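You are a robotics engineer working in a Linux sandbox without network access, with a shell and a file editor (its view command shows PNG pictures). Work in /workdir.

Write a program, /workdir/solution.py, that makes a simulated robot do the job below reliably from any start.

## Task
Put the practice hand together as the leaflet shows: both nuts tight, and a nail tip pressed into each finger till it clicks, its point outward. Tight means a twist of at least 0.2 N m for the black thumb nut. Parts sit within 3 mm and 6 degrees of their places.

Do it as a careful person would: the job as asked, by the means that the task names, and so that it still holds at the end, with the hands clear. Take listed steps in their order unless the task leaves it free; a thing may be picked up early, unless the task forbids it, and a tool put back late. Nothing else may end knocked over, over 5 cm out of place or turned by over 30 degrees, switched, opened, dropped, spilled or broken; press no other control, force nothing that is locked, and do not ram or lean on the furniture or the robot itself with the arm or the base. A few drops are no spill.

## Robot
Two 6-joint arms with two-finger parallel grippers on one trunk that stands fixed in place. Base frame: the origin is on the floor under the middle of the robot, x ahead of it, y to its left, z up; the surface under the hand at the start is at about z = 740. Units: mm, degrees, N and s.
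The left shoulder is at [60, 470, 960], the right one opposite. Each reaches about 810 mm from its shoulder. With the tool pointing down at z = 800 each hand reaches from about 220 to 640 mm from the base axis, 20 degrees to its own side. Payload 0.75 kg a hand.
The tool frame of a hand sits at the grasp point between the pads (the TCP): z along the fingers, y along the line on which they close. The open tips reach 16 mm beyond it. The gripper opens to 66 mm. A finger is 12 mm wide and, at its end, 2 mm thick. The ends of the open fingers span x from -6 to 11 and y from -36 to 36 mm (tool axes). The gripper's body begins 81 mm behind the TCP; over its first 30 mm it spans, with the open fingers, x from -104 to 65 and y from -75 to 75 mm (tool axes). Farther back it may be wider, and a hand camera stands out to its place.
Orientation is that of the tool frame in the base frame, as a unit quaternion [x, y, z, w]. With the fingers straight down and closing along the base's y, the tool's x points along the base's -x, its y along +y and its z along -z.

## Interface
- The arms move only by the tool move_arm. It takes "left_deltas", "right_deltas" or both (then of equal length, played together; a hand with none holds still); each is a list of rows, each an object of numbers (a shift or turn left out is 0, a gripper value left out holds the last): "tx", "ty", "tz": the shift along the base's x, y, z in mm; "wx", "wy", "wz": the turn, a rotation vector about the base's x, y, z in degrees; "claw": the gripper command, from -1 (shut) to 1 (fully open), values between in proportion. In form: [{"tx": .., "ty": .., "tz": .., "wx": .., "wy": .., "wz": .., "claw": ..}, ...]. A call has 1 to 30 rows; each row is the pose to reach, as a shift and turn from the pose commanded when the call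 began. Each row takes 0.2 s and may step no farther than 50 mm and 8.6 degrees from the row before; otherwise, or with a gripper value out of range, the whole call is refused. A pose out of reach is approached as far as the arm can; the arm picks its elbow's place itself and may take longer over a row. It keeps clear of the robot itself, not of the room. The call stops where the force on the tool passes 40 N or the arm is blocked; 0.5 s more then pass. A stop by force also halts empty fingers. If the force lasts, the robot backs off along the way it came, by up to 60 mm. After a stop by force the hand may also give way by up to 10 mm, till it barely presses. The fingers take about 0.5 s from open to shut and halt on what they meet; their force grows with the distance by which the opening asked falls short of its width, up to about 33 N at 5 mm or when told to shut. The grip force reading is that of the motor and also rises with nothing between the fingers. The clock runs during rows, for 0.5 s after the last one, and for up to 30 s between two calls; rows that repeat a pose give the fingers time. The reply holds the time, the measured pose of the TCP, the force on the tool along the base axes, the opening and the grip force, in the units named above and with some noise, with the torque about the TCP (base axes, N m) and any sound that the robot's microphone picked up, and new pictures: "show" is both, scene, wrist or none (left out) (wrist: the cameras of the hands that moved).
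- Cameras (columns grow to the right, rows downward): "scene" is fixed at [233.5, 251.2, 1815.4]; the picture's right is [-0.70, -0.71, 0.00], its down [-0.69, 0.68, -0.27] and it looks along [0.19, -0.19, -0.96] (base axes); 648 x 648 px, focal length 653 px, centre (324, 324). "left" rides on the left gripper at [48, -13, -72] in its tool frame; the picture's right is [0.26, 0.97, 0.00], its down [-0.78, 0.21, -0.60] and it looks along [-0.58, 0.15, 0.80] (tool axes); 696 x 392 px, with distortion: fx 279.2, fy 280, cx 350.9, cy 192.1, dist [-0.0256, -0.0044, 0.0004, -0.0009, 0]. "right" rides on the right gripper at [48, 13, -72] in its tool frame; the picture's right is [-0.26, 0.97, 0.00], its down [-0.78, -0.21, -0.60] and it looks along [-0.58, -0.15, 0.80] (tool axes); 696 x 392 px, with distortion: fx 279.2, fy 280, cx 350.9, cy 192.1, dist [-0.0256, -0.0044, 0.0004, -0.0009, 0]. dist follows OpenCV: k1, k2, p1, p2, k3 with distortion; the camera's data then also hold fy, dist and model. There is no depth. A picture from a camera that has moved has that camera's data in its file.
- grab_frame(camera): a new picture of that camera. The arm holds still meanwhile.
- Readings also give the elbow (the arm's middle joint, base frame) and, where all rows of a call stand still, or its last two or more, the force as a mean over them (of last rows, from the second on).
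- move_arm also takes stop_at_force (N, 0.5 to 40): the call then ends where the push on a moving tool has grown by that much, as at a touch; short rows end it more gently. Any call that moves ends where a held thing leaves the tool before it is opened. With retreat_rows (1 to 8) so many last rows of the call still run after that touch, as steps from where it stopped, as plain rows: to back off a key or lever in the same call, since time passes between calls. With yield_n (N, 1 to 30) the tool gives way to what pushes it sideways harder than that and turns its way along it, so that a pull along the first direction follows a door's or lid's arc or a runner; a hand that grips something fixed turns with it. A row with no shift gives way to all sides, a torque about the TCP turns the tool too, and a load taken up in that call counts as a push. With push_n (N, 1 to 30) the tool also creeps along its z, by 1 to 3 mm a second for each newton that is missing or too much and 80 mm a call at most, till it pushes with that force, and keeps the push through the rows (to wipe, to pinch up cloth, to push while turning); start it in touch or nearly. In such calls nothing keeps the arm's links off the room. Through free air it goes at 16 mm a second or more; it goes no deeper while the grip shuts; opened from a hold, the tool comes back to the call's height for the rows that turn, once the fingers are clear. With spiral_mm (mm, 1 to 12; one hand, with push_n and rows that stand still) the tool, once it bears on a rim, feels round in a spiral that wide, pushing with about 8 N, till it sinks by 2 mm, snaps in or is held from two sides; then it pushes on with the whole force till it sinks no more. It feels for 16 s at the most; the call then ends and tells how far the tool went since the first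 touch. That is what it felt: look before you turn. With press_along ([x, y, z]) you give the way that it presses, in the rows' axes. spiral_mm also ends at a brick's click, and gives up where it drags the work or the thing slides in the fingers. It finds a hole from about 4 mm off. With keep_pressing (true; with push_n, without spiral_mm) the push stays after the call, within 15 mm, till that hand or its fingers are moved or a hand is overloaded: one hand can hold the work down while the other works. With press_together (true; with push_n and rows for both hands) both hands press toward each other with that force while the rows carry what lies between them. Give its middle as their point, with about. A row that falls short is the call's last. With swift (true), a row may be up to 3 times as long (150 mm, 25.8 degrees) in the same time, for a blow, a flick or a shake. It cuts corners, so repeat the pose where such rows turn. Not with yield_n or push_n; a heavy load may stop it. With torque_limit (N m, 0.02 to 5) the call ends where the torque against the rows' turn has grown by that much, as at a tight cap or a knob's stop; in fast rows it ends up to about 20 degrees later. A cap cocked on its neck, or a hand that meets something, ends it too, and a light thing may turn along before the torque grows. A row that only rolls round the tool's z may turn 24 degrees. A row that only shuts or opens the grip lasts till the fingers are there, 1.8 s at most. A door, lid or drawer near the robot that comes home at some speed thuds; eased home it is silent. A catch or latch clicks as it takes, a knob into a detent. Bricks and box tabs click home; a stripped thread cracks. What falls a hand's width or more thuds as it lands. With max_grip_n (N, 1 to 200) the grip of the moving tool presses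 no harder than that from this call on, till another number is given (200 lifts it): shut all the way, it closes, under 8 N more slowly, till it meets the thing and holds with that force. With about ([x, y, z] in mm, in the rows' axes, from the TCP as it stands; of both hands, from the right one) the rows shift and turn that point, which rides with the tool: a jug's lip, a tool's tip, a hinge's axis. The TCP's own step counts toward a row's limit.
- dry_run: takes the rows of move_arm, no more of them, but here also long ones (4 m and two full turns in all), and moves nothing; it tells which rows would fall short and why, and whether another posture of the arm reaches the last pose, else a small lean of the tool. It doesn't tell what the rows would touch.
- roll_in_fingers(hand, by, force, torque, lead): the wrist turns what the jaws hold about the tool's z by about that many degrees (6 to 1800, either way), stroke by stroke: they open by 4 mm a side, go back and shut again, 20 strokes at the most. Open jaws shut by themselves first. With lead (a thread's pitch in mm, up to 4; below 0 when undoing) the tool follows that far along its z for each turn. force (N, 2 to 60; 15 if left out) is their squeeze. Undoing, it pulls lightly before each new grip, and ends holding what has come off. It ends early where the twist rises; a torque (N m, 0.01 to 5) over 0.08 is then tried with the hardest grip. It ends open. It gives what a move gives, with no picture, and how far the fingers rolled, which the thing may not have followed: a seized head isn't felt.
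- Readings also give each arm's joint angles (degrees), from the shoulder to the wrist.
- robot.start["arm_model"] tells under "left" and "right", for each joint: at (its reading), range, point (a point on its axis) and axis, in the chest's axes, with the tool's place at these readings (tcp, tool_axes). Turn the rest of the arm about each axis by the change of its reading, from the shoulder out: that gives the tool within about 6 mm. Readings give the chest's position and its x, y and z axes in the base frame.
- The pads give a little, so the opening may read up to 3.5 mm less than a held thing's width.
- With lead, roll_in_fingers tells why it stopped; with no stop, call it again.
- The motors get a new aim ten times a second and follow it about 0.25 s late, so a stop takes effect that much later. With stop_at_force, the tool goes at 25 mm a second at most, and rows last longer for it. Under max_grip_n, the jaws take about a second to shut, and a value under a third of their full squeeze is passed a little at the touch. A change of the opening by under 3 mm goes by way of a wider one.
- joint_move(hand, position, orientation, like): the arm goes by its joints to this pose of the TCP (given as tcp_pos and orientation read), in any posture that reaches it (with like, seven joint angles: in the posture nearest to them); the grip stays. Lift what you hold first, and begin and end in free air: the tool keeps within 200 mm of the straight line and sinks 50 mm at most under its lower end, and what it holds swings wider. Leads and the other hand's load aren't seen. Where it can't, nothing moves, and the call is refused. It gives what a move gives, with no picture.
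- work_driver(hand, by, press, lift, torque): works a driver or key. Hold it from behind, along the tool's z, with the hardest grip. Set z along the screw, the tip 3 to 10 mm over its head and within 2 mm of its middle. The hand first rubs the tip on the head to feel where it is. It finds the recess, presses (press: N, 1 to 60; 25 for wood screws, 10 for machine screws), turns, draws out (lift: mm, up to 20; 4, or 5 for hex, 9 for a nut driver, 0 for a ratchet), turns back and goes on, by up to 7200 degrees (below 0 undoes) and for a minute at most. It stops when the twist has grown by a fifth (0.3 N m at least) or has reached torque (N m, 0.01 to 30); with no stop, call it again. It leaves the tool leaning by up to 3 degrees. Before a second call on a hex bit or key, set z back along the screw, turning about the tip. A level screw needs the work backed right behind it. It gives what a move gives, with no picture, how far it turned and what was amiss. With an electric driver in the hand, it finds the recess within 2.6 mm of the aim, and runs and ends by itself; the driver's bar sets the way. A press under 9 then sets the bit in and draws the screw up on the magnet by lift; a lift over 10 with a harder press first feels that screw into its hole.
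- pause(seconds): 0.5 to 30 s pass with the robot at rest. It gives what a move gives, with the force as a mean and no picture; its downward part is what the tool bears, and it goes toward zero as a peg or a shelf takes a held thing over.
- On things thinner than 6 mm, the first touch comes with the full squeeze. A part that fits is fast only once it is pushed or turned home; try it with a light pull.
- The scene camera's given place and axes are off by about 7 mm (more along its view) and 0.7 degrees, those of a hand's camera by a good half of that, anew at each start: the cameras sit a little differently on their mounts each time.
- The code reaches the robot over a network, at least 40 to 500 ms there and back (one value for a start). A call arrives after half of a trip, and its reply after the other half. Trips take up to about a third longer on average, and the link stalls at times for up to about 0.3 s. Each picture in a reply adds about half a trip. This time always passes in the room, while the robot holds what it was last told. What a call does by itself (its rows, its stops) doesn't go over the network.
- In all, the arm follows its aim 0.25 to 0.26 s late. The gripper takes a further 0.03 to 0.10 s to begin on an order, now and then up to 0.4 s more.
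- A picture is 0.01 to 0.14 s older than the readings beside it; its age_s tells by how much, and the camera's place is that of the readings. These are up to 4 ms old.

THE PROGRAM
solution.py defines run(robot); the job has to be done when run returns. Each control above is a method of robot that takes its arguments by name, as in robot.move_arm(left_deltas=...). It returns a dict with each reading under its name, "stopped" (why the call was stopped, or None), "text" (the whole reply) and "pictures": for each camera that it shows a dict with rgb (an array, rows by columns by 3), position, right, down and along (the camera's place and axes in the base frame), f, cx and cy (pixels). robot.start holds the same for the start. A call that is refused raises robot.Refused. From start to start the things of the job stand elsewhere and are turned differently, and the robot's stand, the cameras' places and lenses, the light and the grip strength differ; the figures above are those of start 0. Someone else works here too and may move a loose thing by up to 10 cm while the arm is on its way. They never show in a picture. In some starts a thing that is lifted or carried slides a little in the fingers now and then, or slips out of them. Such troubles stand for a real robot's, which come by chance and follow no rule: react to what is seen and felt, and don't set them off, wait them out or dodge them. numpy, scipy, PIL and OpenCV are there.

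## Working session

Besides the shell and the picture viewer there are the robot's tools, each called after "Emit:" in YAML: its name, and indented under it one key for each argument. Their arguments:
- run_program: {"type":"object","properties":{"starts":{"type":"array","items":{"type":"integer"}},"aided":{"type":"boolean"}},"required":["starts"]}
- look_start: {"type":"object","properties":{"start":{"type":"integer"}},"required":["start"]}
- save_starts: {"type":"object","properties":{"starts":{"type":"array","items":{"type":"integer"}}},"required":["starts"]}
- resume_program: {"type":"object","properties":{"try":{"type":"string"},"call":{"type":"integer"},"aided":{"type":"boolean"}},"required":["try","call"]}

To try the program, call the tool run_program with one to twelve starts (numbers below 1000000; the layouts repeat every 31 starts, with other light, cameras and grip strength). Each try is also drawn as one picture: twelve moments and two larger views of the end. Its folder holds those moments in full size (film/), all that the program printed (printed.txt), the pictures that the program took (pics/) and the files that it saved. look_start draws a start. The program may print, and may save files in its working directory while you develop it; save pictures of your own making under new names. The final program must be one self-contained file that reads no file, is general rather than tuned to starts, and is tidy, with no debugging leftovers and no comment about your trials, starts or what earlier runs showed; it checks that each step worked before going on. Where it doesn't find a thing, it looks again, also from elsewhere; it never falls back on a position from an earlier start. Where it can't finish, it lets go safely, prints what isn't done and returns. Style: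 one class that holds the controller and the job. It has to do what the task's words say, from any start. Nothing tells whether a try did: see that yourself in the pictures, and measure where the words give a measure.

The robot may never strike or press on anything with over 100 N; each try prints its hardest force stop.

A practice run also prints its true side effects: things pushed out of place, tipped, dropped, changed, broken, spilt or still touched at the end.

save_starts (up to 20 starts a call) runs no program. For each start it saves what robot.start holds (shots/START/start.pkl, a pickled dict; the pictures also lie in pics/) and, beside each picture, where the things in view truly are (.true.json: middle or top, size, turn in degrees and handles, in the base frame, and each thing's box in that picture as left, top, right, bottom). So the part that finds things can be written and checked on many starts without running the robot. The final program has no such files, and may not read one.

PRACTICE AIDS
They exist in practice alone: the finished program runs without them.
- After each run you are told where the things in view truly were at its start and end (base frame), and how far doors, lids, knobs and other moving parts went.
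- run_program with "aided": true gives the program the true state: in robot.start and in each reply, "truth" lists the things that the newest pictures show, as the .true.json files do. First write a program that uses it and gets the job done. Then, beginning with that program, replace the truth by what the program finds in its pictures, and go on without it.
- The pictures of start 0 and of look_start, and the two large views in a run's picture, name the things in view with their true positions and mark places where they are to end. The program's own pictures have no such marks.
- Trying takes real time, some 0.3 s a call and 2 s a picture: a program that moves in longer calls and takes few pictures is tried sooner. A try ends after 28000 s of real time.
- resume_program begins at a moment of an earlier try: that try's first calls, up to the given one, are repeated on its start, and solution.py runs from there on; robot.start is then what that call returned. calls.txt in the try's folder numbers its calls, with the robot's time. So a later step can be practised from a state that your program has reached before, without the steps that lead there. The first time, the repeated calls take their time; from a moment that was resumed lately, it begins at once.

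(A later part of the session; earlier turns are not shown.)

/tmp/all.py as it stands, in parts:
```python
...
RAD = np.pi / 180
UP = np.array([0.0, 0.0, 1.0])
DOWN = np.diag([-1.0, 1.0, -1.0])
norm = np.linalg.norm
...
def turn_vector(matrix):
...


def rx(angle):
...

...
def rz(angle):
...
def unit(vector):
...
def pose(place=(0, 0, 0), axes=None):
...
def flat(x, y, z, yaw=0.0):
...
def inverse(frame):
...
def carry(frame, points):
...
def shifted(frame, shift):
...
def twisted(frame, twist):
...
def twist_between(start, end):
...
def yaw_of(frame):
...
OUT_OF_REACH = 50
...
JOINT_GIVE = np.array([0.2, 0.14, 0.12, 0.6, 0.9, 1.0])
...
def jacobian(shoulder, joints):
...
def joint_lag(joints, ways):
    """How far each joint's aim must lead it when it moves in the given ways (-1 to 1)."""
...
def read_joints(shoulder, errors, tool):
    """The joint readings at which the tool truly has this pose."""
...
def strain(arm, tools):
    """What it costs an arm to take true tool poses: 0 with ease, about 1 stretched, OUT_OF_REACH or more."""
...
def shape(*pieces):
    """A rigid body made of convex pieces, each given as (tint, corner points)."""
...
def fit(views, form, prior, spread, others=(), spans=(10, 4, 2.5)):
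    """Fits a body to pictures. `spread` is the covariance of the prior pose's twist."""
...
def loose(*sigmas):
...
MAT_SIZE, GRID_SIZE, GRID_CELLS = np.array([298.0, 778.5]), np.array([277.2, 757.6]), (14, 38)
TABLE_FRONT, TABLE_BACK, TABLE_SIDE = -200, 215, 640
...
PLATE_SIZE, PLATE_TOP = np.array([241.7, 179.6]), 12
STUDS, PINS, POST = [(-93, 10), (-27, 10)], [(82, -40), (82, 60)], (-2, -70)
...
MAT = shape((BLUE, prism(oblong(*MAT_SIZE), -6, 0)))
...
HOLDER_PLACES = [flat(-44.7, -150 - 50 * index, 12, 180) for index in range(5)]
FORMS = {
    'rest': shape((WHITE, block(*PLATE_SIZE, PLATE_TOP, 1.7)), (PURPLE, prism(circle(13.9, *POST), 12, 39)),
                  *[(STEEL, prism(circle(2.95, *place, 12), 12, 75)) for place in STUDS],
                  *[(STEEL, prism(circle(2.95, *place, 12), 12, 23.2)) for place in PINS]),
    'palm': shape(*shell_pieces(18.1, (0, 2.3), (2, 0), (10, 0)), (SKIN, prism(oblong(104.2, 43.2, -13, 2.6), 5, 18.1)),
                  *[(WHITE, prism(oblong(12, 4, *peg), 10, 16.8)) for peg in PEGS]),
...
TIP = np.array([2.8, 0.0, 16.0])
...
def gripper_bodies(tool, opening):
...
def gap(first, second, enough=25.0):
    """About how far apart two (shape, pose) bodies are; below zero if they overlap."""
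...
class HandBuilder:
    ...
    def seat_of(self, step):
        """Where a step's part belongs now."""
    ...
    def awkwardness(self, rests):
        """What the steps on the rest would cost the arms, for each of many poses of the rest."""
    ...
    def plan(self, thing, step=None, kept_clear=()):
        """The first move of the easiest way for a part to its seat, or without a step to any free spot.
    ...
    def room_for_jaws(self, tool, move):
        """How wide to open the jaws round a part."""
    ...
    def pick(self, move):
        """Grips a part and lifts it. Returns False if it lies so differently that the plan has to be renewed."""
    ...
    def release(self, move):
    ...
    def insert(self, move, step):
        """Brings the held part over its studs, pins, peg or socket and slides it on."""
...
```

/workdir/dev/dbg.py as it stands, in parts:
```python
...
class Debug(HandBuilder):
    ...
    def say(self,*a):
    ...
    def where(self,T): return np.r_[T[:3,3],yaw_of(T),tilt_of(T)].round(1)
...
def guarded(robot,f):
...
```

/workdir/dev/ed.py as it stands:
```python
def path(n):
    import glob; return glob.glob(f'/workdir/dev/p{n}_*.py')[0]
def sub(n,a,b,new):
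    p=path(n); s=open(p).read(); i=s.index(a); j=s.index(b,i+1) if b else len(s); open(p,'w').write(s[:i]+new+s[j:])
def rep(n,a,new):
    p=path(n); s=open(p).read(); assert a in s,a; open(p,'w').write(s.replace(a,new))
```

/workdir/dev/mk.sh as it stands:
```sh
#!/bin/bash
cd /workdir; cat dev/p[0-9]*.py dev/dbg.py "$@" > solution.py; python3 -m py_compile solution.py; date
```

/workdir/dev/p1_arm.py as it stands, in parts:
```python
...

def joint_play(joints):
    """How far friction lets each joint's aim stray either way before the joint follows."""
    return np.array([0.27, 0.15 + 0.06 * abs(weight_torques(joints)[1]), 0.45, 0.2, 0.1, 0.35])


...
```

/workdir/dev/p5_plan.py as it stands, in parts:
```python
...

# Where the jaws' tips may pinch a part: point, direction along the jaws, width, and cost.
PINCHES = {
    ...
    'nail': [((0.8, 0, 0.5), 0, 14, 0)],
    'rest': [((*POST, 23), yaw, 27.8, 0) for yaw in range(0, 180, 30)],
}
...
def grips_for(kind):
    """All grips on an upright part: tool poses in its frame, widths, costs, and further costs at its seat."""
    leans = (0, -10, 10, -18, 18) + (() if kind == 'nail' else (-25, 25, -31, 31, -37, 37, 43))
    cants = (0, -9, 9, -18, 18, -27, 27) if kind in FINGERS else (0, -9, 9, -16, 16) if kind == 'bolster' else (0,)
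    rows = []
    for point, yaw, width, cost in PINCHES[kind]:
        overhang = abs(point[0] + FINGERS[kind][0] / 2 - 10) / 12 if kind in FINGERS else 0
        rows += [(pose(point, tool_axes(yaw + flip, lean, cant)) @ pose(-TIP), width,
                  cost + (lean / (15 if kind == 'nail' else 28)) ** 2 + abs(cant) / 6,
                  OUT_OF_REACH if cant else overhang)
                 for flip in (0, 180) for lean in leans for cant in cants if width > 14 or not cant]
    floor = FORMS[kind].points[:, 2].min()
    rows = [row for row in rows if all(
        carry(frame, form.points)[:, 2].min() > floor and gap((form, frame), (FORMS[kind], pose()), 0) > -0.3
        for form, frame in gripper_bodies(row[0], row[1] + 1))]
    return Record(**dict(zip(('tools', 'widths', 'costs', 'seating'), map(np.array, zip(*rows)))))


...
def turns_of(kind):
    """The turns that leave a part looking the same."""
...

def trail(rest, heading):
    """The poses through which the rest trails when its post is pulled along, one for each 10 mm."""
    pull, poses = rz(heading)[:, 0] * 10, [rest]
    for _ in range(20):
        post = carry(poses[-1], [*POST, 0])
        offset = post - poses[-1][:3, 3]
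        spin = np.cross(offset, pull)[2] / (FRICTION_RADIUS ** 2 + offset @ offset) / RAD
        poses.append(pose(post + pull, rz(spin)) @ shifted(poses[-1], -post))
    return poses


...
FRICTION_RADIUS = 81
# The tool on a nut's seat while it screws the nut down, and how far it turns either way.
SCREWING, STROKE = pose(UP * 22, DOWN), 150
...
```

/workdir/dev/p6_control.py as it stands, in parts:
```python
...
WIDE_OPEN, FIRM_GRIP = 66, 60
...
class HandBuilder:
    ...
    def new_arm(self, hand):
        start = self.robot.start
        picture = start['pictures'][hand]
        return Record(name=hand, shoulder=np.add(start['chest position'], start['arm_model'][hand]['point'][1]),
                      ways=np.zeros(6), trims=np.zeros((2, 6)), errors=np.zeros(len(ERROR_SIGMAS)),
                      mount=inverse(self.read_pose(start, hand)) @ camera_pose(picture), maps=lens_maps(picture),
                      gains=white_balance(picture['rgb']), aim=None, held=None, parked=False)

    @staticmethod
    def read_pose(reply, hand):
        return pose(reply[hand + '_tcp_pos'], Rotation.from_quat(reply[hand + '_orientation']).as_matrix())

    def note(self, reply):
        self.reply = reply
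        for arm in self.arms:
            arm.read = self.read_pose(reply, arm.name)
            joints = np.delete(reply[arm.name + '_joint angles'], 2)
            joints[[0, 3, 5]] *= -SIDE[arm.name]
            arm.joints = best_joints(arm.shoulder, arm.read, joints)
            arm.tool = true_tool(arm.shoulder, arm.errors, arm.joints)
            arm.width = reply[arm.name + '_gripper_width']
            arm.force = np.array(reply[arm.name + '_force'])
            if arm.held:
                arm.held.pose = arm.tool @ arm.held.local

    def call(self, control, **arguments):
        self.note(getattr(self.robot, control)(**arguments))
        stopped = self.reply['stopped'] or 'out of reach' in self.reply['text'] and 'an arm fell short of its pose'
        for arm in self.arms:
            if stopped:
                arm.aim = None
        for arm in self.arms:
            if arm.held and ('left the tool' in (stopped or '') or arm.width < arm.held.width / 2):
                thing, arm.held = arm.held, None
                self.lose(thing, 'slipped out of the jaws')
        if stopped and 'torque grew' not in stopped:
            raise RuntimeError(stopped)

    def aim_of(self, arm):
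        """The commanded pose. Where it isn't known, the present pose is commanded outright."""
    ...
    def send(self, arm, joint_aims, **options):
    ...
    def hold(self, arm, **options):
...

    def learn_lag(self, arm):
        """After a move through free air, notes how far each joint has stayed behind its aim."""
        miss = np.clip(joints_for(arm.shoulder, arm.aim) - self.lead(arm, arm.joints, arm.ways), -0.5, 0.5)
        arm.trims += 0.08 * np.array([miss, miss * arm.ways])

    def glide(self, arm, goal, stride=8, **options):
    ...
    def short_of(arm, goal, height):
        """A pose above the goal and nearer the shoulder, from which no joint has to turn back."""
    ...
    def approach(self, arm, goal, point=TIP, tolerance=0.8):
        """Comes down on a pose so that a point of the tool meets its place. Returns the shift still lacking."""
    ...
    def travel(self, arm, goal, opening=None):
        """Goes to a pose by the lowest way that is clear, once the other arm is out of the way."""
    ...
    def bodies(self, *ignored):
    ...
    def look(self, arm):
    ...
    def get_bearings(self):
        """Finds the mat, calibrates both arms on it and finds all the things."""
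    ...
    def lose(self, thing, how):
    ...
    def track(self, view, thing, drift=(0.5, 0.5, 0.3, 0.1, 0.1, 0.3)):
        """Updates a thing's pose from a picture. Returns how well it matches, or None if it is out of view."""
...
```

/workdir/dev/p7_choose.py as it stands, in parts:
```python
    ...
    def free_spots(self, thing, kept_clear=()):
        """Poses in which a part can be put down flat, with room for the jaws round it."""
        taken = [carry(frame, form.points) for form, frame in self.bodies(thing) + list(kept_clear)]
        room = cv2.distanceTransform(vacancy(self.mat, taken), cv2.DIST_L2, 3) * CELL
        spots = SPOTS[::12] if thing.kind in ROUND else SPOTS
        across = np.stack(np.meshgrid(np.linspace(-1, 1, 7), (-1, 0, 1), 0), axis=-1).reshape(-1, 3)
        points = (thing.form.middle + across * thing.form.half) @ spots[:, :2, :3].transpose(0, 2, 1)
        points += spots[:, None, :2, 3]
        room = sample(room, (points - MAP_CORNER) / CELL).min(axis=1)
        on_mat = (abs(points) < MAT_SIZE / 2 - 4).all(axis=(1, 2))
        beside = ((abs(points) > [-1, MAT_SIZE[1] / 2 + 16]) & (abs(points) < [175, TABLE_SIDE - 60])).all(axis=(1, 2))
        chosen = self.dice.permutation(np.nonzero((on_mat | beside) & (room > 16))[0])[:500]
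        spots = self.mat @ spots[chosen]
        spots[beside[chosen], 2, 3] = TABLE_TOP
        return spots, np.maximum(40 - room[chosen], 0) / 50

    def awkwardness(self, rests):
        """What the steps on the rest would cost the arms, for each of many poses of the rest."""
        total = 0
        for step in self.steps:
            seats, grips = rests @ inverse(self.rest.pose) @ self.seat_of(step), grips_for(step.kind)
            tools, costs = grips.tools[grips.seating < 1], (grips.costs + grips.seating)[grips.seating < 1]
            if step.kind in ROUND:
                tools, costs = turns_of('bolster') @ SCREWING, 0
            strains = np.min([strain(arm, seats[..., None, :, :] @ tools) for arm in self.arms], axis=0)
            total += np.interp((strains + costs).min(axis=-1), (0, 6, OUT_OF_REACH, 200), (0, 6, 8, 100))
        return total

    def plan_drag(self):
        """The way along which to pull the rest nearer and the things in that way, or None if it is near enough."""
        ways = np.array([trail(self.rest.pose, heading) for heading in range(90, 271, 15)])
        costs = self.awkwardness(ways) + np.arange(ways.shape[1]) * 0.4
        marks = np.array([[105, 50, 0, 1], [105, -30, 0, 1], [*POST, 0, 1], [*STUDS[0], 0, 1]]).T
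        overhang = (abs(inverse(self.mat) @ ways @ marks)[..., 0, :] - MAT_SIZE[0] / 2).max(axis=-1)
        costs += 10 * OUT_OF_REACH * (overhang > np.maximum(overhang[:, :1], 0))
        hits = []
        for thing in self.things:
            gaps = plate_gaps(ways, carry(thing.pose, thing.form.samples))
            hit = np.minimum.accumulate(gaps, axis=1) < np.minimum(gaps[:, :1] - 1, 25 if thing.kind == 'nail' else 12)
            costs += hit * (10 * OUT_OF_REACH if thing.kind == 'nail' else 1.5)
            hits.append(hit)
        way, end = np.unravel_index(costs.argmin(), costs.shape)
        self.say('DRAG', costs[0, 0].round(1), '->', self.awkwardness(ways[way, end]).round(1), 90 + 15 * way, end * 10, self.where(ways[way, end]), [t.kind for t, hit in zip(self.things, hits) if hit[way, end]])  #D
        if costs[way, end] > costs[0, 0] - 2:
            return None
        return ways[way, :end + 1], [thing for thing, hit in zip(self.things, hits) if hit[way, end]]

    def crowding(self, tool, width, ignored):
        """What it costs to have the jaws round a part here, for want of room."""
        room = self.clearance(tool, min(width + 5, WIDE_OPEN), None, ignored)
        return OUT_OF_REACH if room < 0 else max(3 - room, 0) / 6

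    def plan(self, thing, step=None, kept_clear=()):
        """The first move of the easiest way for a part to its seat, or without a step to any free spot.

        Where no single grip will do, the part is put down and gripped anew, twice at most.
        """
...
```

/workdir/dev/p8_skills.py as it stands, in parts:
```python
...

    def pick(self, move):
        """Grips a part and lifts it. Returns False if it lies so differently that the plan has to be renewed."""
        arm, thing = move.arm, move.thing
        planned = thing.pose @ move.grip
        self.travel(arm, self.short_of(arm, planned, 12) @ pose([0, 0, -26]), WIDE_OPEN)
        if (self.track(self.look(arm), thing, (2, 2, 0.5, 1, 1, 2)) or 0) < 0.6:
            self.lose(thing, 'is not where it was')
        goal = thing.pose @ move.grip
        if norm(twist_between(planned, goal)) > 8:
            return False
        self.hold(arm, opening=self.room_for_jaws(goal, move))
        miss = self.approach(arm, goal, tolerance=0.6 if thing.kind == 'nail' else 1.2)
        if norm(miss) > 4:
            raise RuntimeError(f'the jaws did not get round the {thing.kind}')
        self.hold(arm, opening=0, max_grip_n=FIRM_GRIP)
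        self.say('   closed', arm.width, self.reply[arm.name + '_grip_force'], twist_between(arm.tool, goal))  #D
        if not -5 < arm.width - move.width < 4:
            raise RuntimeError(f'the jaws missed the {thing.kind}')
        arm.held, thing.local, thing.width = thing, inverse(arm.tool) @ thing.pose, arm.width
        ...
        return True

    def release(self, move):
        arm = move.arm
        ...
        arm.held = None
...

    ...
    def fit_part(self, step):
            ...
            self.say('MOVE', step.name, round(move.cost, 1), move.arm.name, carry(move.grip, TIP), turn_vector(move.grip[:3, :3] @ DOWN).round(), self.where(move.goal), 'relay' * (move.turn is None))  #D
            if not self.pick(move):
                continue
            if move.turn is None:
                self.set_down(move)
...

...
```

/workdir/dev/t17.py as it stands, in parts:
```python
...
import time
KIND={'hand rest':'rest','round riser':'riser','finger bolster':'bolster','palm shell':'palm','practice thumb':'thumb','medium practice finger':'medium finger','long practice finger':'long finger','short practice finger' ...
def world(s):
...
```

View /workdir/start0/pics/000_scene.png

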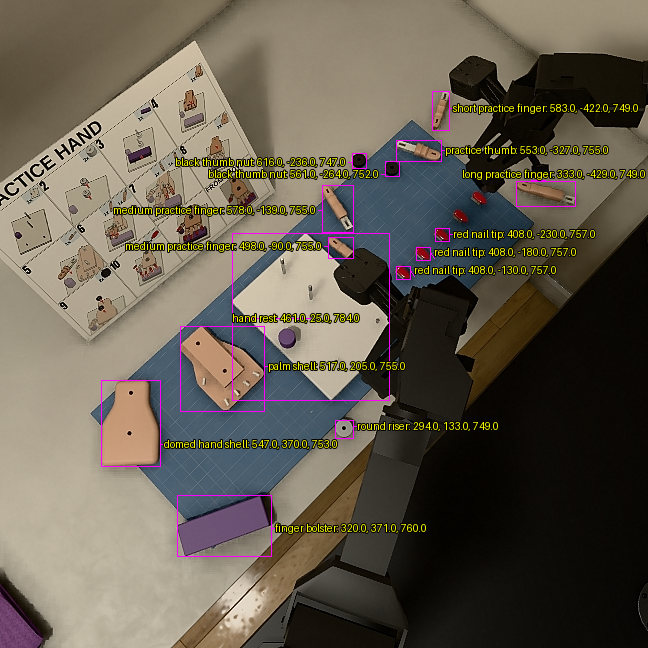

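```bash
cd /workdir/dev && cat > /tmp/e.py <<'EOF'
from ed import *
sub(6,"    @staticmethod\n    def lead(","    def learn_lag",'''    @staticmethod
    def lead(arm, joints, ways):
        """The aims that bring the joints to these angles, against weight and friction, as they move in `ways`."""
        return joints + joint_lag(joints, ways) + arm.trims[0] + arm.trims[1] * ways

    def press(self, arm, force, rows=3):
        """Bears on what the tool touches with this force; none takes the load off it."""
        torques = push_torques(arm.joints, force)
        arm.ways = np.clip(torques / 0.5, -1, 1).round()
        easy = self.lead(arm, arm.joints, arm.ways)
        self.send(arm, [easy + torques * JOINT_GIVE * (row + 1) / rows for row in range(rows)])

    def follow(self, arm, tools, force=0 * UP, **options):
        """Takes the tool through true poses, pushing with a force."""
        aims, last = [], arm.joints
        for tool in tools:
            joints = read_joints(arm.shoulder, arm.errors, tool)
            moves = abs(joints - last) > 0.05
            arm.ways[moves] = np.sign(joints - last)[moves]
            last = np.where(moves, joints, last)
            aims.append(self.lead(arm, joints, arm.ways) + push_torques(joints, force) * JOINT_GIVE)
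        self.send(arm, aims, **options)

''')
rep(1,"def joint_play(joints):",'''def push_torques(joints, force):
    """The torques (N m) with which the joints make the tool push with a force."""
    return force @ jacobian(np.zeros(3), joints)[:3] / RAD / 1000


def joint_play(joints):''')
rep(5,"""    'rest': [((*POST, 23), yaw, 27.8, 0) for yaw in range(0, 180, 30)],""",
"""    'rest': [((*place, 24), yaw, width, cost) for place, width, cost in HANDLES for yaw in range(0, 180, 15)],""")
rep(5,"# Where the jaws' tips may pinch","""# Place, width and cost of what the rest can be pulled by.
HANDLES = [(POST, 27.8, 0), (STUDS[0], 5.9, 0.5)]
# Where the jaws' tips may pinch""")
sub(8,"    def pick(self","    def release",'''    def grasp(self, move):
        """Shuts the jaws on a thing. Returns False if it lies so differently that the plan has to be renewed."""
        arm, thing = move.arm, move.thing
        planned = thing.pose @ move.grip
        self.travel(arm, self.short_of(arm, planned, 12) @ pose([0, 0, -26]), WIDE_OPEN)
        if (self.track(self.look(arm), thing, (2, 2, 0.5, 1, 1, 2)) or 0) < 0.6:
            self.lose(thing, 'is not where it was')
        goal = thing.pose @ move.grip
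        if norm(twist_between(planned, goal)) > 8:
            return False
        self.hold(arm, opening=self.room_for_jaws(goal, move))
        miss = self.approach(arm, goal, tolerance=0.6 if thing.kind == 'nail' else 1.2)
        if norm(miss) > 4:
            raise RuntimeError(f'the jaws did not get round the {thing.kind}')
        self.hold(arm, opening=0, max_grip_n=FIRM_GRIP)
        self.say('   closed', arm.width, self.reply[arm.name + '_grip_force'], twist_between(arm.tool, goal))  #D
        if not -5 < arm.width - move.width < 4:
            raise RuntimeError(f'the jaws missed the {thing.kind}')
        return True

    def lift(self, move):
        arm, thing = move.arm, move.thing
        arm.held, thing.local, thing.width = thing, inverse(arm.tool) @ thing.pose, arm.width
        thing.local[1, 3] -= carry(thing.local @ move.grip, TIP)[1]
        self.glide(arm, shifted(arm.tool, UP * 20), 4)

''')
rep(8,"""            if not self.pick(move):
                continue
""","""            if not self.grasp(move):
                continue
            self.lift(move)
""")
EOF
python3 /tmp/e.py 2>&1 || PYTHONPATH=. python3 /tmp/e.py
cat > e14.py <<'EOF'
def leg(self,h,heading,length,spin):
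    rest=self.rest; grips=grips_for('rest'); place,width,_=HANDLES[h]; p0=rest.pose
    P=carry(p0,[*place,0]); d=rz(heading)[:,0]
    way=np.array([pose(P+d*length*s,rz(spin*s))@shifted(p0,-P) for s in np.linspace(0,1,int(length/6)+1)])
    costs=np.array([strain(a,way[:,None]@grips.tools).max(axis=0) for a in self.arms])+grips.costs+50*(grips.widths!=width)
    k,row=np.unravel_index(costs.argmin(),costs.shape); arm=self.arms[k]
    move=Record(arm=arm,thing=rest,grip=grips.tools[row],width=width,ignored=[])
    self.say('MOVE rest',costs.min().round(1),arm.name,turn_vector(move.grip[:3,:3]@DOWN).round())
    if costs.min()>50: return
    self.grasp(move); p0=rest.pose; way=p0@inverse(way[0])@way; g=inverse(p0)@arm.tool
    self.press(arm,13*d); self.follow(arm,way@g,13*d)
    self.say('NOTE after',twist_between(arm.tool,way[-1]@g),arm.force,arm.width)
    for f in (19,25):
        m=twist_between(arm.tool,way[-1]@g)[:3]*[1,1,0]
        if norm(m)<5: break
        self.follow(arm,[way[-1]@g]*3,f*unit(m)); self.say('NOTE more',twist_between(arm.tool,way[-1]@g),arm.force,arm.width)
    P1=carry(arm.tool@inverse(g),[*place,0])*[1,1,0]+UP*P[2]
    rest.pose=shifted(way[-1],P1-carry(way[-1],[*place,0]))
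    self.release(move); self.glide(arm,shifted(arm.tool,UP*50))
    v=self.look(arm)
    best=max((fit([v],rest.form,pose(P1,rz(a))@shifted(rest.pose,-P1),loose(6,6,.3,.1,.1,5),self.bodies(rest)+[(MAT,self.mat)],(20,10,5,2.5)) for a in range(-30,31,10)),key=lambda r:r.score)
    rest.pose,rest.spread=best.pose,best.spread
    dP=carry(rest.pose,[*place,0])-carry(p0,[*place,0])
    self.say('DRAG',h,'from',self.where(p0)[[0,1,3]],'to',self.where(rest.pose)[[0,1,3]],'handle',dP[:2].round(),round(best.score,2))
def go(self):
    self.get_bearings()
    h=yaw_of(self.rest.pose)
    if abs(h)>90:
        leg(self,1,90,100,30); leg(self,0,215,100,20); leg(self,1,200,60,20)
    else:
        leg(self,0,180,100,-25); leg(self,1,70,100,-25)
def run(robot): guarded(robot,go)
EOF
bash mk.sh dev/e14.py; python3 - <<'EOF'
import sys; sys.path.insert(0,'/workdir/dev')
from t17 import *
for s in range(31):
    b=world(s); r=inverse(b.mat)@b.rest.pose
    print(s,b.where(b.mat)[[0,1,3]].round(),b.where(r)[[0,1,3]].round(),end=' | ' if s%2==0 else '\n')
EOF
```

```text
Traceback (most recent call last):
  File "/tmp/e.py", line 1, in <module>
    from ed import *
ModuleNotFoundError: No module named 'ed'
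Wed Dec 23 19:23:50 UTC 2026
0 [458.  20.   0.] [   3.    5. -180.] | 1 [458.  20.   0.] [   3.    5. -180.]
2 [458.  20.   0.] [   3.    5. -180.] | 3 [469.  35.   0.] [   2.    5. -180.]
4 [476.  36.  -3.] [   1.    6. -180.] | 5 [458. -30.   0.] [ 46. -10.  -4.]
6 [458.  20.   0.] [   3.    5. -180.] | 7 [458.  20.   0.] [-34.  17.  -7.]
8 [470.  61.  -2.] [ 11.  12. -11.] | 9 [458.  20.   0.] [   3.    5. -180.]
10 [458.  20.   0.] [  49.  -20. -177.] | 11 [458.  20.   0.] [   3.    5. -180.]
12 [520. -47.   1.] [  3.   5. 180.] | 13 [458.  20.   0.] [   3.    5. -180.]
14 [458. -30.   0.] [   3.    5. -180.] | 15 [508. -30.   0.] [   3.    5. -180.]
16 [458. -30.   0.] [-78.   0.  -3.] | 17 [458.  20.   0.] [   3.    5. -180.]
18 [508. -30.   0.] [   3.    5. -180.] | 19 [558.  20.   0.] [   3.    5. -180.]
20 [458.  20.   0.] [   3.    5. -180.] | 21 [463. -52.   0.] [  37.    0. -162.]
22 [459.  29.   0.] [-26.  19.   4.] | 23 [458.  20.   0.] [-35.   2. -87.]
24 [458.  20.   0.] [   3.    5. -180.] | 25 [473.  27.   0.] [   4.    5. -180.]
26 [458. -30.   0.] [   3.    5. -180.] | 27 [458.  20.   0.] [   3.    5. -180.]
28 [508. -30.   0.] [   3.    5. -180.] | 29 [558.  20.   0.] [   3.    5. -180.]
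30 [463.  29.   0.] [   3.    5. -180.] | 
```

Emit:
run_program:
  starts: [0,5]

```text
start 0: the program ran to its end; ended at 234 s after 110 calls; force stops 0; side effects: none; picture: runs/023_start0/film.png
truly, at the start (base frame, mm): hand rest middle [461.0, 25.0, 784.0], turned -90.0 degrees; round riser middle [294.0, 133.0, 749.0], turned -126.0 degrees; round riser middle [286.0, -86.0, 749.0], turned 83.0 degrees; finger bolster middle [320.0, 371.0, 760.0], turned 64.0 degrees; palm shell middle [517.0, 205.0, 755.0], turned -90.0 degrees; practice thumb middle [553.0, -327.0, 755.0], turned -65.0 degrees; medium practice finger middle [578.0, -139.0, 755.0], turned 74.0 degrees; long practice finger middle [333.0, -429.0, 749.0], turned 116.0 degrees; medium practice finger middle [498.0, -90.0, 755.0], turned 93.0 degrees; short practice finger middle [583.0, -422.0, 749.0], turned -153.0 degrees; domed hand shell middle [547.0, 370.0, 753.0], turned -133.0 degrees; black thumb nut middle [616.0, -236.0, 747.0], turned 127.0 degrees; black thumb nut middle [561.0, -264.0, 752.0], turned 22.0 degrees; red nail tip middle [408.0, -130.0, 757.0], turned -90.0 degrees; red nail tip middle [408.0, -180.0, 757.0], turned -90.0 degrees; red nail tip middle [408.0, -230.0, 757.0], turned -90.0 degrees
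truly, at the end (base frame, mm): hand rest middle [342.0, 18.0, 784.0], turned -48.0 degrees; round riser middle [294.0, 133.0, 749.0], turned -126.0 degrees; round riser middle [263.0, -102.0, 749.0], turned 108.0 degrees; finger bolster middle [320.0, 371.0, 760.0], turned 64.0 degrees; palm shell middle [501.0, 248.0, 755.0], turned -93.0 degrees; practice thumb middle [553.0, -327.0, 755.0], turned -65.0 degrees; medium practice finger middle [578.0, -139.0, 755.0], turned 74.0 degrees; long practice finger middle [333.0, -429.0, 749.0], turned 116.0 degrees; medium practice finger middle [498.0, -90.0, 755.0], turned 93.0 degrees; short practice finger middle [583.0, -422.0, 749.0], turned -153.0 degrees; domed hand shell middle [547.0, 370.0, 753.0], turned -133.0 degrees; black thumb nut middle [616.0, -236.0, 747.0], turned 127.0 degrees; black thumb nut middle [561.0, -264.0, 752.0], turned 22.0 degrees; red nail tip middle [408.0, -130.0, 757.0], turned -90.0 degrees; red nail tip middle [408.0, -180.0, 757.0], turned -90.0 degrees; red nail tip middle [408.0, -230.0, 757.0], turned -90.0 degrees
wall 255 cpu 27

start 5: the program ran to its end; ended at 183 s after 89 calls; force stops 0; side effects: none; picture: runs/023_start5/film.png
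truly, at the start (base frame, mm): hand rest middle [504.0, -40.0, 784.0], turned 86.0 degrees; round riser middle [339.0, 80.0, 755.0], turned 15.0 degrees; round riser middle [279.0, 233.0, 749.0], turned -94.0 degrees; finger bolster middle [332.0, 266.0, 760.0], turned 92.0 degrees; palm shell middle [517.0, 155.0, 755.0], turned -90.0 degrees; practice thumb middle [509.0, -501.0, 749.0], turned 71.0 degrees; medium practice finger middle [560.0, -179.0, 755.0], turned 84.0 degrees; long practice finger middle [564.0, -406.0, 755.0], turned 103.0 degrees; medium practice finger middle [518.0, -288.0, 755.0], turned 172.0 degrees; short practice finger middle [294.0, -165.0, 753.0], turned 147.0 degrees; domed hand shell middle [511.0, 337.0, 753.0], turned 13.0 degrees; black thumb nut middle [614.0, -255.0, 750.0], turned 65.0 degrees; black thumb nut middle [325.0, -263.0, 752.0], turned 161.0 degrees; red nail tip middle [408.0, -180.0, 757.0], turned -90.0 degrees; red nail tip middle [408.0, -230.0, 757.0], turned -90.0 degrees; red nail tip middle [408.0, -280.0, 757.0], turned -90.0 degrees
truly, at the end (base frame, mm): hand rest middle [441.0, 17.0, 784.0], turned 39.0 degrees; round riser middle [332.0, 102.0, 755.0], turned 63.0 degrees; round riser middle [279.0, 233.0, 749.0], turned -94.0 degrees; finger bolster middle [332.0, 266.0, 760.0], turned 92.0 degrees; palm shell middle [534.0, 168.0, 755.0], turned -94.0 degrees; practice thumb middle [509.0, -501.0, 749.0], turned 71.0 degrees; medium practice finger middle [553.0, -190.0, 755.0], turned 100.0 degrees; long practice finger middle [564.0, -406.0, 755.0], turned 103.0 degrees; medium practice finger middle [518.0, -288.0, 755.0], turned 172.0 degrees; short practice finger middle [294.0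, -165.0, 753.0], turned 147.0 degrees; domed hand shell middle [511.0, 337.0, 753.0], turned 13.0 degrees; black thumb nut middle [614.0, -255.0, 750.0], turned 65.0 degrees; black thumb nut middle [325.0, -263.0, 752.0], turned 161.0 degrees; red nail tip middle [408.0, -180.0, 757.0], turned -90.0 degrees; red nail tip middle [408.0, -230.0, 757.0], turned -90.0 degrees; red nail tip middle [408.0, -280.0, 757.0], turned -90.0 degrees
wall 192 cpu 28
```

```bash
cd /workdir && for d in runs/023*; do grep -E "MOVE|NOTE|DRAG|closed|TEXT|Error" $d/trace.txt | cut -c1-150; done
```

```text
[57 121] MOVE rest 1.9 left [36. -15. 131.]
[65 161] closed 5.5 33.4 [-0.43 0.66 -0.24 0.03 0.17 0.07]
[67 167] NOTE after [5.92 6.92 -0.36 -0.59 -0.3 0.68] [5.8 -10.9 -0.2] 5.5
[68 168] NOTE more [5.85 6.86 -0.16 -0.45 -0.2 0.47] [-0.5 -9.4 0.1] 5.5
[69 170] NOTE more [5.67 6.69 -0.15 -0.51 -0.05 0.62] [0.7 -11.6 -0.3] 5.5
[75 178] DRAG 1 from [466. 37.6 -179.4] to [462.8 98.6 -159.7] handle [-6. 93.] 0.95
[75 178] MOVE rest 0.0 left [0. 0. 105.]
[83 191] closed 27.2 32.4 [-0.15 -0.1 -0.18 -0.46 -0.47 0.07]
[85 197] NOTE after [-7.36 -6.04 -0.24 0.25 -0.2 -1.19] [10.5 -0.9 -0.8] 27.2
[86 198] NOTE more [-2.74 -2.6 -0.33 0.39 -0.42 -1.58] [9. -0.1 -1.6] 27.2
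[92 206] DRAG 0 from [462.5 98.1 -159.8] to [405. 55.2 -139.7] handle [-79. -55.] 0.96
[92 206] MOVE rest 0.7 left [8. -8. 90.]
[100 218] closed 5.5 32.8 [-0.14 0.75 0.33 0.02 0.34 0.27]
[102 222] NOTE after [-14.74 -19.33 -0.01 -0.3 -0.37 -2.5] [11.5 1.7 1.4] 5.5
[103 224] NOTE more [5.36 6.85 -0.11 0.87 -0.1 0.37] [-2.5 9.8 1.3] 5.5
[104 225] NOTE more [2.98 2.54 0. -0.55 0.37 0.78] [-6.2 -5.8 1.1] 5.5
[110 234] DRAG 1 from [404.8 54.8 -139.6] to [346.9 30.2 -138.] handle [-59. -22.] 0.98
[55 101] MOVE rest 0.1 right [0. 0. 45.]
[63 137] closed 27.0 33.1 [-0.45 -0.1 -0.16 -0.25 0.16 0.1]
[65 142] NOTE after [-3.88 8.83 -0.62 0.99 -0.94 0.33] [12. 4.5 -2.1] 27.0
[66 143] NOTE more [-1.66 0.88 -0.93 -0.52 -0.19 0.93] [4.2 -5.4 -3.] 27.0
[72 151] DRAG 0 from [502.3 -52.7 -3.5] to [433.3 -63.2 -28.4] handle [-98. -1.] 0.99
[72 151] MOVE rest 0.5 left [0. 0. -15.]
[80 168] closed 5.5 33.2 [0.26 -0.47 1.14 -0.48 -0.44 0.18]
[82 174] NOTE after [5.01 3.54 0.02 -0.47 -0.05 0.81] [4.3 -13.4 -2.3] 5.5
[83 175] NOTE more [3.72 2.15 -0.17 -0.42 0.15 0.97] [-2. -7.2 -3.] 5.5
[89 183] DRAG 1 from [432.6 -63.7 -28.5] to [438. 2.3 -50.6] handle [31. 91.] 0.94
```

```bash
cd /workdir/dev && export PYTHONPATH=. && cat > /tmp/e.py <<'EOF'
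from ed import *
rep(5,"""HANDLES = [(POST, 27.8, 0), (STUDS[0], 5.9, 0.5)]""","""HANDLES = [((*POST, 24), 27.8), ((*STUDS[0], 24), 5.9)] + [((*pin, 16), 5.9) for pin in PINS]""")
rep(5,"# Place, width and cost of what","# Place and width of what")
rep(5,"""[((*place, 24), yaw, width, cost) for place, width, cost in HANDLES for yaw in range(0, 180, 15)]""",
"""[(place, yaw, width, 0) for place, width in HANDLES for yaw in range(0, 180, 30)]""")
sub(5,"    floor = FORMS[kind].points","    return Record(**dict(zip(('tools'",'''    floor = PLATE_TOP + 1 if kind == 'rest' else FORMS[kind].points[:, 2].min()
    rows = [row for row in rows if all(
        carry(frame, form.points)[:, 2].min() > floor and
        (kind == 'rest' or gap((form, frame), (FORMS[kind], pose()), 0) > -0.3)
        for form, frame in gripper_bodies(row[0], row[1] + 1))]
''')
sub(5,"def trail(rest","# The tool on a nut's seat",'''def pull_arc(handle, heading):
    """The poses that the rest takes, in its own frame, as a handle is pulled along a heading that turns with it."""
    offset, pull = np.multiply(handle, [1, 1, 0]), rz(heading)[:, 0] * PULL_STRIDE
    spin = np.cross(offset, pull)[2] / (FRICTION_RADIUS ** 2 + offset @ offset) / RAD
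    stride = pose(offset + pull, rz(spin)) @ pose(-offset)
    return [np.linalg.matrix_power(stride, count) for count in range(11)]


def pull_effort(starts, ends):
    """About how many pulls it takes to get the rest from some poses to others."""
    cosine = np.clip((starts[..., :2, 0] * ends[..., :2, 0]).sum(axis=-1), -1, 1)
    return np.hypot(norm((starts - ends)[..., :2, 3], axis=-1), 200 * np.arccos(cosine)) / 100


def plate_gaps(rests, points):
    """How near the plate comes to a set of points, for each of many poses of the rest."""
    local = (points[:, :2] - rests[..., None, :2, 3]) @ rests[..., :2, :2]
    return norm(np.maximum(abs(local) - PLATE_SIZE / 2, 0), axis=-1).min(axis=-1)


def footprint(form):
    """Points spread over a body as seen from above, in its own frame."""
    return form.middle + form.half * [(x, y, 0) for x in np.linspace(-1, 1, 7) for y in (-1, 0, 1)]


FRICTION_RADIUS, PULL_STRIDE = 115, 14
PULLS = np.array([[pull_arc(place, heading) for heading in range(0, 360, 30)] for place, _ in HANDLES])
REST_PLACES = np.array([flat(x, y, 0, yaw) for x in range(-110, 51, 10) for y in range(-40, 91, 10)
                        for yaw in range(0, 360, 10)])
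''')
rep(7,"""        across = np.stack(np.meshgrid(np.linspace(-1, 1, 7), (-1, 0, 1), 0), axis=-1).reshape(-1, 3)
        points = (thing.form.middle + across * thing.form.half) @ spots[:, :2, :3].transpose(0, 2, 1)
        points += spots[:, None, :2, 3]
""","""        points = footprint(thing.form) @ spots[:, :2, :3].transpose(0, 2, 1) + spots[:, None, :2, 3]
""")
sub(7,"    def awkwardness","    def crowding",'''    def awkwardness(self, rests):
        """What the nuts and the nails would cost the arms, for each of many poses of the rest."""
        total = 0
        for step in self.steps:
            seats = (rests @ inverse(self.rest.pose) @ self.seat_of(step))[..., None, :, :]
            if step.kind == 'nut':
                costs = [strain(arm, seats @ turns_of('bolster') @ SCREWING) for arm in self.arms]
            elif step.kind == 'nail':
                grips = grips_for('nail')
                tipping = np.maximum(-(inverse(self.mat) @ seats)[..., 0, 3] - MAT_SIZE[0] / 2 - 10, 0) / 5
                costs = [strain(arm, seats @ grips.tools) + strain(arm, self.mat @ HOLDER_PLACES[2] @ grips.tools) +
                         grips.costs + tipping for arm in self.arms]
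            else:
                continue
            total += np.interp(np.min(costs, axis=(0, -1)), (0, 6, OUT_OF_REACH, 200), (0, 6, 12, 100))
        return total

    def leeway(self, rests):
        """How much room poses of the rest leave to the nails' holders, the mat's front edge and the leaflet."""
        local = inverse(self.mat) @ rests
        back = local[..., 0, 3] + abs(local[..., 0, :2]) @ PLATE_SIZE / 2
        return np.min([plate_gaps(local, np.array([place[:3, 3] for place in HOLDER_PLACES[:2]])) - 30,
                       local[..., 0, 3] + MAT_SIZE[0] / 2 - 35, TABLE_BACK - 25 - back], axis=0)

    def plan_drag(self):
        """The next pull of the rest toward a place within reach, or None if it is near enough."""
        here, places = self.rest.pose, self.mat @ REST_PLACES
        places = places[self.leeway(places) > 3]
        costs = self.awkwardness(places) + pull_effort(here, places) / 2
        target = places[costs.argmin()]
        self.say('DRAG', self.where(here)[[0, 1, 3]].round(), self.awkwardness(here).round(1), self.where(target)[[0, 1, 3]].round(), self.awkwardness(target).round(1))  #D
        if self.awkwardness(here) < costs.min() + 1.2 and self.leeway(here) > -12:
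            return None
        pulls = PULLS.reshape(-1, *PULLS.shape[2:])
        firsts = here @ pulls
        seconds = firsts[:, :, None, None] @ pulls[:, ::2]
        least = min(self.leeway(here), 0) - 0.1
        barred = [np.minimum.accumulate(self.leeway(legs), axis=-1) < least for legs in (firsts, seconds)]
        lengths = np.arange(pulls.shape[1])
        costs = 3 * pull_effort(seconds, target) + OUT_OF_REACH * barred[1] + (lengths / 12 + 0.4 * (lengths > 0))[::2]
        costs += (OUT_OF_REACH * (barred[0] | (lengths == 0)) + lengths / 12)[..., None, None]
        shortlist = np.argsort(costs, axis=None)[:600]
        first, length, second, more = (index[:, None] for index in np.unravel_index(shortlist, costs.shape))
        ways = np.hstack([firsts[first, np.minimum(lengths, length)],
                          seconds[first, length, second, np.minimum(lengths[:seconds.shape[3]], more)]])
        things = [thing for thing in self.things if thing.kind not in ('rest', 'nail') and not thing.step]
        gaps = np.array([plate_gaps(ways, carry(thing.pose, footprint(thing.form))) for thing in things])
        hits = gaps < np.minimum(gaps[..., :1] - 1, 14) + (gaps[..., :1] < 1)
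        best = (costs.flat[shortlist] + hits.any(axis=2).sum(axis=0)).argmin()
        way = ways[best, :length[best, 0] + 1]
        return Record(way=way, handle=HANDLES[first[best, 0] // PULLS.shape[1]][0], swept=ways[best, ::2],
                      in_the_way=[thing for thing, hit in zip(things, hits) if hit[best, :len(way)].any()])

''')
EOF
python3 /tmp/e.py; cat > t18.py <<'EOF'
from t17 import *
rng=np.random.default_rng(1)
for s in map(int,sys.argv[1:]) if sys.argv[1:] else range(31):
    b=world(s); out=[]; b.say=lambda *a:0; t=time.time(); r0=b.rest.pose
    if s==15:
        f=[t for t in b.things if t.kind=='long finger'][0]; f.pose=f.pose@pose(f.form.middle+[0,0,0],rx(90))@pose(-f.form.middle)
    for k in range(16):
        d=b.plan_drag()
        if not d: break
        if d.in_the_way:
            m=b.plan(d.in_the_way[0],None,[(b.rest.form,p) for p in d.swept]); out.append(f'~{m.thing.kind[:3]}{m.cost:.0f}')
            if m.cost>=50: break
            m.thing.pose=m.goal
        else:
            b.rest.pose=twisted(d.way[-1],rng.normal(size=6)*[3,3,0,0,0,.3*len(d.way)]); out.append(f'{"PSab"[[h[0] for h in HANDLES].index(d.handle)]}{len(d.way)-1}')
    out.append(f'={b.awkwardness(b.rest.pose):.1f} {time.time()-t:.0f}s')
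    for step in b.steps:
      for k in range(5):
        c=[th for th in b.things if th.kind==step.kind and not th.step]
        if not c: out.append('?'+step.kind); step.part=Record(pose=b.seat_of(step)); break
        m=min((b.plan(th,step) for th in c),key=lambda m:m.cost)
        if m.cost>=50: out.append(step.name.upper()+'!!'); m.goal=b.seat_of(step); m.turn=1
        elif m.cost>3.5 or m.turn is None: out.append(f"{step.name[:3]+step.kind[-3:]}{m.cost:.0f}"+'>'*(m.turn is None))
        m.thing.pose=flat(*m.goal[:2,3],746 if abs(m.goal[1,3])<400 else 740,yaw_of(m.goal)) if m.turn is None else m.goal
        if m.turn is not None: m.thing.step=step; step.part=m.thing; break
    print(s,b.where(inverse(b.mat)@b.rest.pose)[[0,1,3]].round(),' '.join(out),f'{time.time()-t:.0f}s',flush=True)
EOF
(python3 t18.py 0 3 5 7 8 10 > /tmp/a 2>&1 &  python3 t18.py 12 15 16 19 21 23 > /tmp/b 2>&1; wait); cat /tmp/a /tmp/b | cut -c1-260
```

```text
Traceback (most recent call last):
  File "/workdir/dev/t18.py", line 1, in <module>
    from t17 import *
  File "/workdir/dev/t17.py", line 1, in <module>
    from R import *
  File "/workdir/dev/R.py", line 1, in <module>
    from V import *
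  File "/workdir/dev/V.py", line 3, in <module>
    from L import *
  File "/workdir/dev/L.py", line 1, in <module>
    import pickle,glob,cv2,numpy as np,sys
ModuleNotFoundError: No module named 'cv2'
Traceback (most recent call last):
  File "/workdir/dev/t18.py", line 1, in <module>
    from t17 import *
  File "/workdir/dev/t17.py", line 1, in <module>
    from R import *
  File "/workdir/dev/R.py", line 1, in <module>
    from V import *
  File "/workdir/dev/V.py", line 3, in <module>
    from L import *
  File "/workdir/dev/L.py", line 1, in <module>
    import pickle,glob,cv2,numpy as np,sys
ModuleNotFoundError: No module named 'cv2'
```

```bash
cd /workdir/dev; (python3 t18.py 0 3 5 7 8 10 > /tmp/a 2>&1 &  python3 t18.py 12 15 16 19 21 23 > /tmp/b 2>&1; wait); cat /tmp/a /tmp/b | cut -c1-260
```

```text
0 [ -80.   24. -108.] ~ris0 ~pal0 S10 S2 P10 =1.2 3s ringer4> 7s
3 [ -68.   20. -101.] ~pal0 S10 a5 ~nut0 P2 S6 =2.4 4s indger4> ringer7> 8s
5 [-71.  13. -67.] ~ris0 ~pal0 P8 a10 b2 =1.6 2s bolter9> bolter4 5s
7 [-79.  18. -90.] P7 b10 S5 b2 =1.3 2s litger9> 6s
8 [-92.  -1. -87.] P10 b9 P2 b1 b1 =3.9 3s litger4 7s
10 [-58.  11. -93.] ~pal0 S10 b3 P5 S5 ~nut0 P3 =1.7 5s 9s
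12 [ -94.   79. -113.] ~pal0 S10 ~ris0 a4 S6 =3.6 3s 7s
15 [ -88.   48. -108.] ~pal1 S10 b3 ~ris0 ~ris0 ~med0 S8 =1.7 4s midger1> 7s
16 [-93.  22. -72.] b6 P10 S3 a4 =1.2 2s FRONT RISER!! bolter9> THUMB!! 5s
19 [ -91.   22. -105.] ~pal1 S10 P9 b2 a1 b1 P1 a1 ~ris0 P2 =7.3 5s thuumb7> litger4 9s
21 [ -59.   72. -114.] ~ris0 ~pal1 S4 S10 =1.3 3s 7s
23 [-72.  -4. -88.] ~nut0 P3 =1.0 1s ringer5> 6s
```

```bash
cd /workdir/dev && python3 - <<'EOF'
from t17 import *
b=world(16)
for t in b.things: print(t.kind,b.where(t.pose)[:4].round(),end='; ')
print()
for s in (23,19,12,0):
    b=world(s); print(s,b.awkwardness(b.rest.pose).round(1))
    P=b.mat@REST_PLACES; P=P[b.leeway(P)>3]; a=b.awkwardness(P)
    print('  ',[(*b.where(inverse(b.mat)@P[i])[[0,1,3]].astype(int).tolist(),float(a[i].round(1))) for i in np.argsort(a)[:12]])
EOF
```

```text
rest [380. -30. 746.  -3.]; riser [ 624.   48.  740. -156.]; riser [304. 184. 745.   1.]; bolster [329. 333. 746.  -5.]; palm [534. 154. 746.  -7.]; thumb [ 621. -180.  740.  -89.]; medium finger [ 493. -218.  746.  -14.]; long finger [ 489. -512.  740.  107.]; medium finger [ 521. -309.  746.   10.]; short finger [ 324. -393.  746.  100.]; dome [ 517.  290.  746. -180.]; nut [ 283. -314.  740. -131.]; nut [ 349. -175.  746.   -3.]; nail [ 413. -180.  758.  180.]; nail [ 413. -230.  758.  180.]; nail [ 413. -280.  758.  180.]; nail [ 413. -330.  758.  180.]; nail [ 413. -380.  758.  180.]; 
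23 3.3
   [(-80, 10, -90, 1.1), (-80, 20, -100, 1.2), (-70, 10, -90, 1.3), (-80, 0, -80, 1.3), (-90, 30, -110, 1.4), (-80, 20, -90, 1.4), (-90, 10, -90, 1.4), (-90, 20, -100, 1.4), (-60, 10, -100, 1.5), (-70, 20, -100, 1.5), (-50, 10, -100, 1.5), (-80, 30, -100, 1.5)]
19 146.0
   [(-90, 20, -100, 8.0), (-90, 30, -110, 8.1), (-100, 20, -100, 8.4), (-100, 30, -100, 9.2), (-100, 30, -110, 9.7), (-110, 10, -90, 10.2), (-110, 20, -100, 10.3), (-110, 30, -100, 10.9), (-110, 20, -110, 11.8), (-110, 40, -100, 11.9), (-110, 30, -110, 12.2), (-110, 40, -110, 12.8)]
12 71.8
   [(-90, 70, -110, 2.4), (-90, 60, -110, 2.5), (-90, 80, -110, 2.5), (-90, 70, -100, 2.5), (-90, 60, -100, 2.7), (-90, 80, -100, 2.7), (-90, 0, -80, 2.9), (-90, 90, -110, 2.9), (-80, 70, -100, 3.0), (-80, 60, -100, 3.0), (-90, 50, -100, 3.0), (-80, 70, -110, 3.1)]
0 81.3
   [(-80, 10, -90, 1.1), (-80, 20, -100, 1.2), (-70, 10, -90, 1.3), (-80, 0, -80, 1.3), (-90, 30, -110, 1.4), (-80, 20, -90, 1.4), (-90, 10, -90, 1.4), (-90, 20, -100, 1.4), (-60, 10, -100, 1.5), (-70, 20, -100, 1.5), (-50, 10, -100, 1.5), (-80, 30, -100, 1.5)]
```

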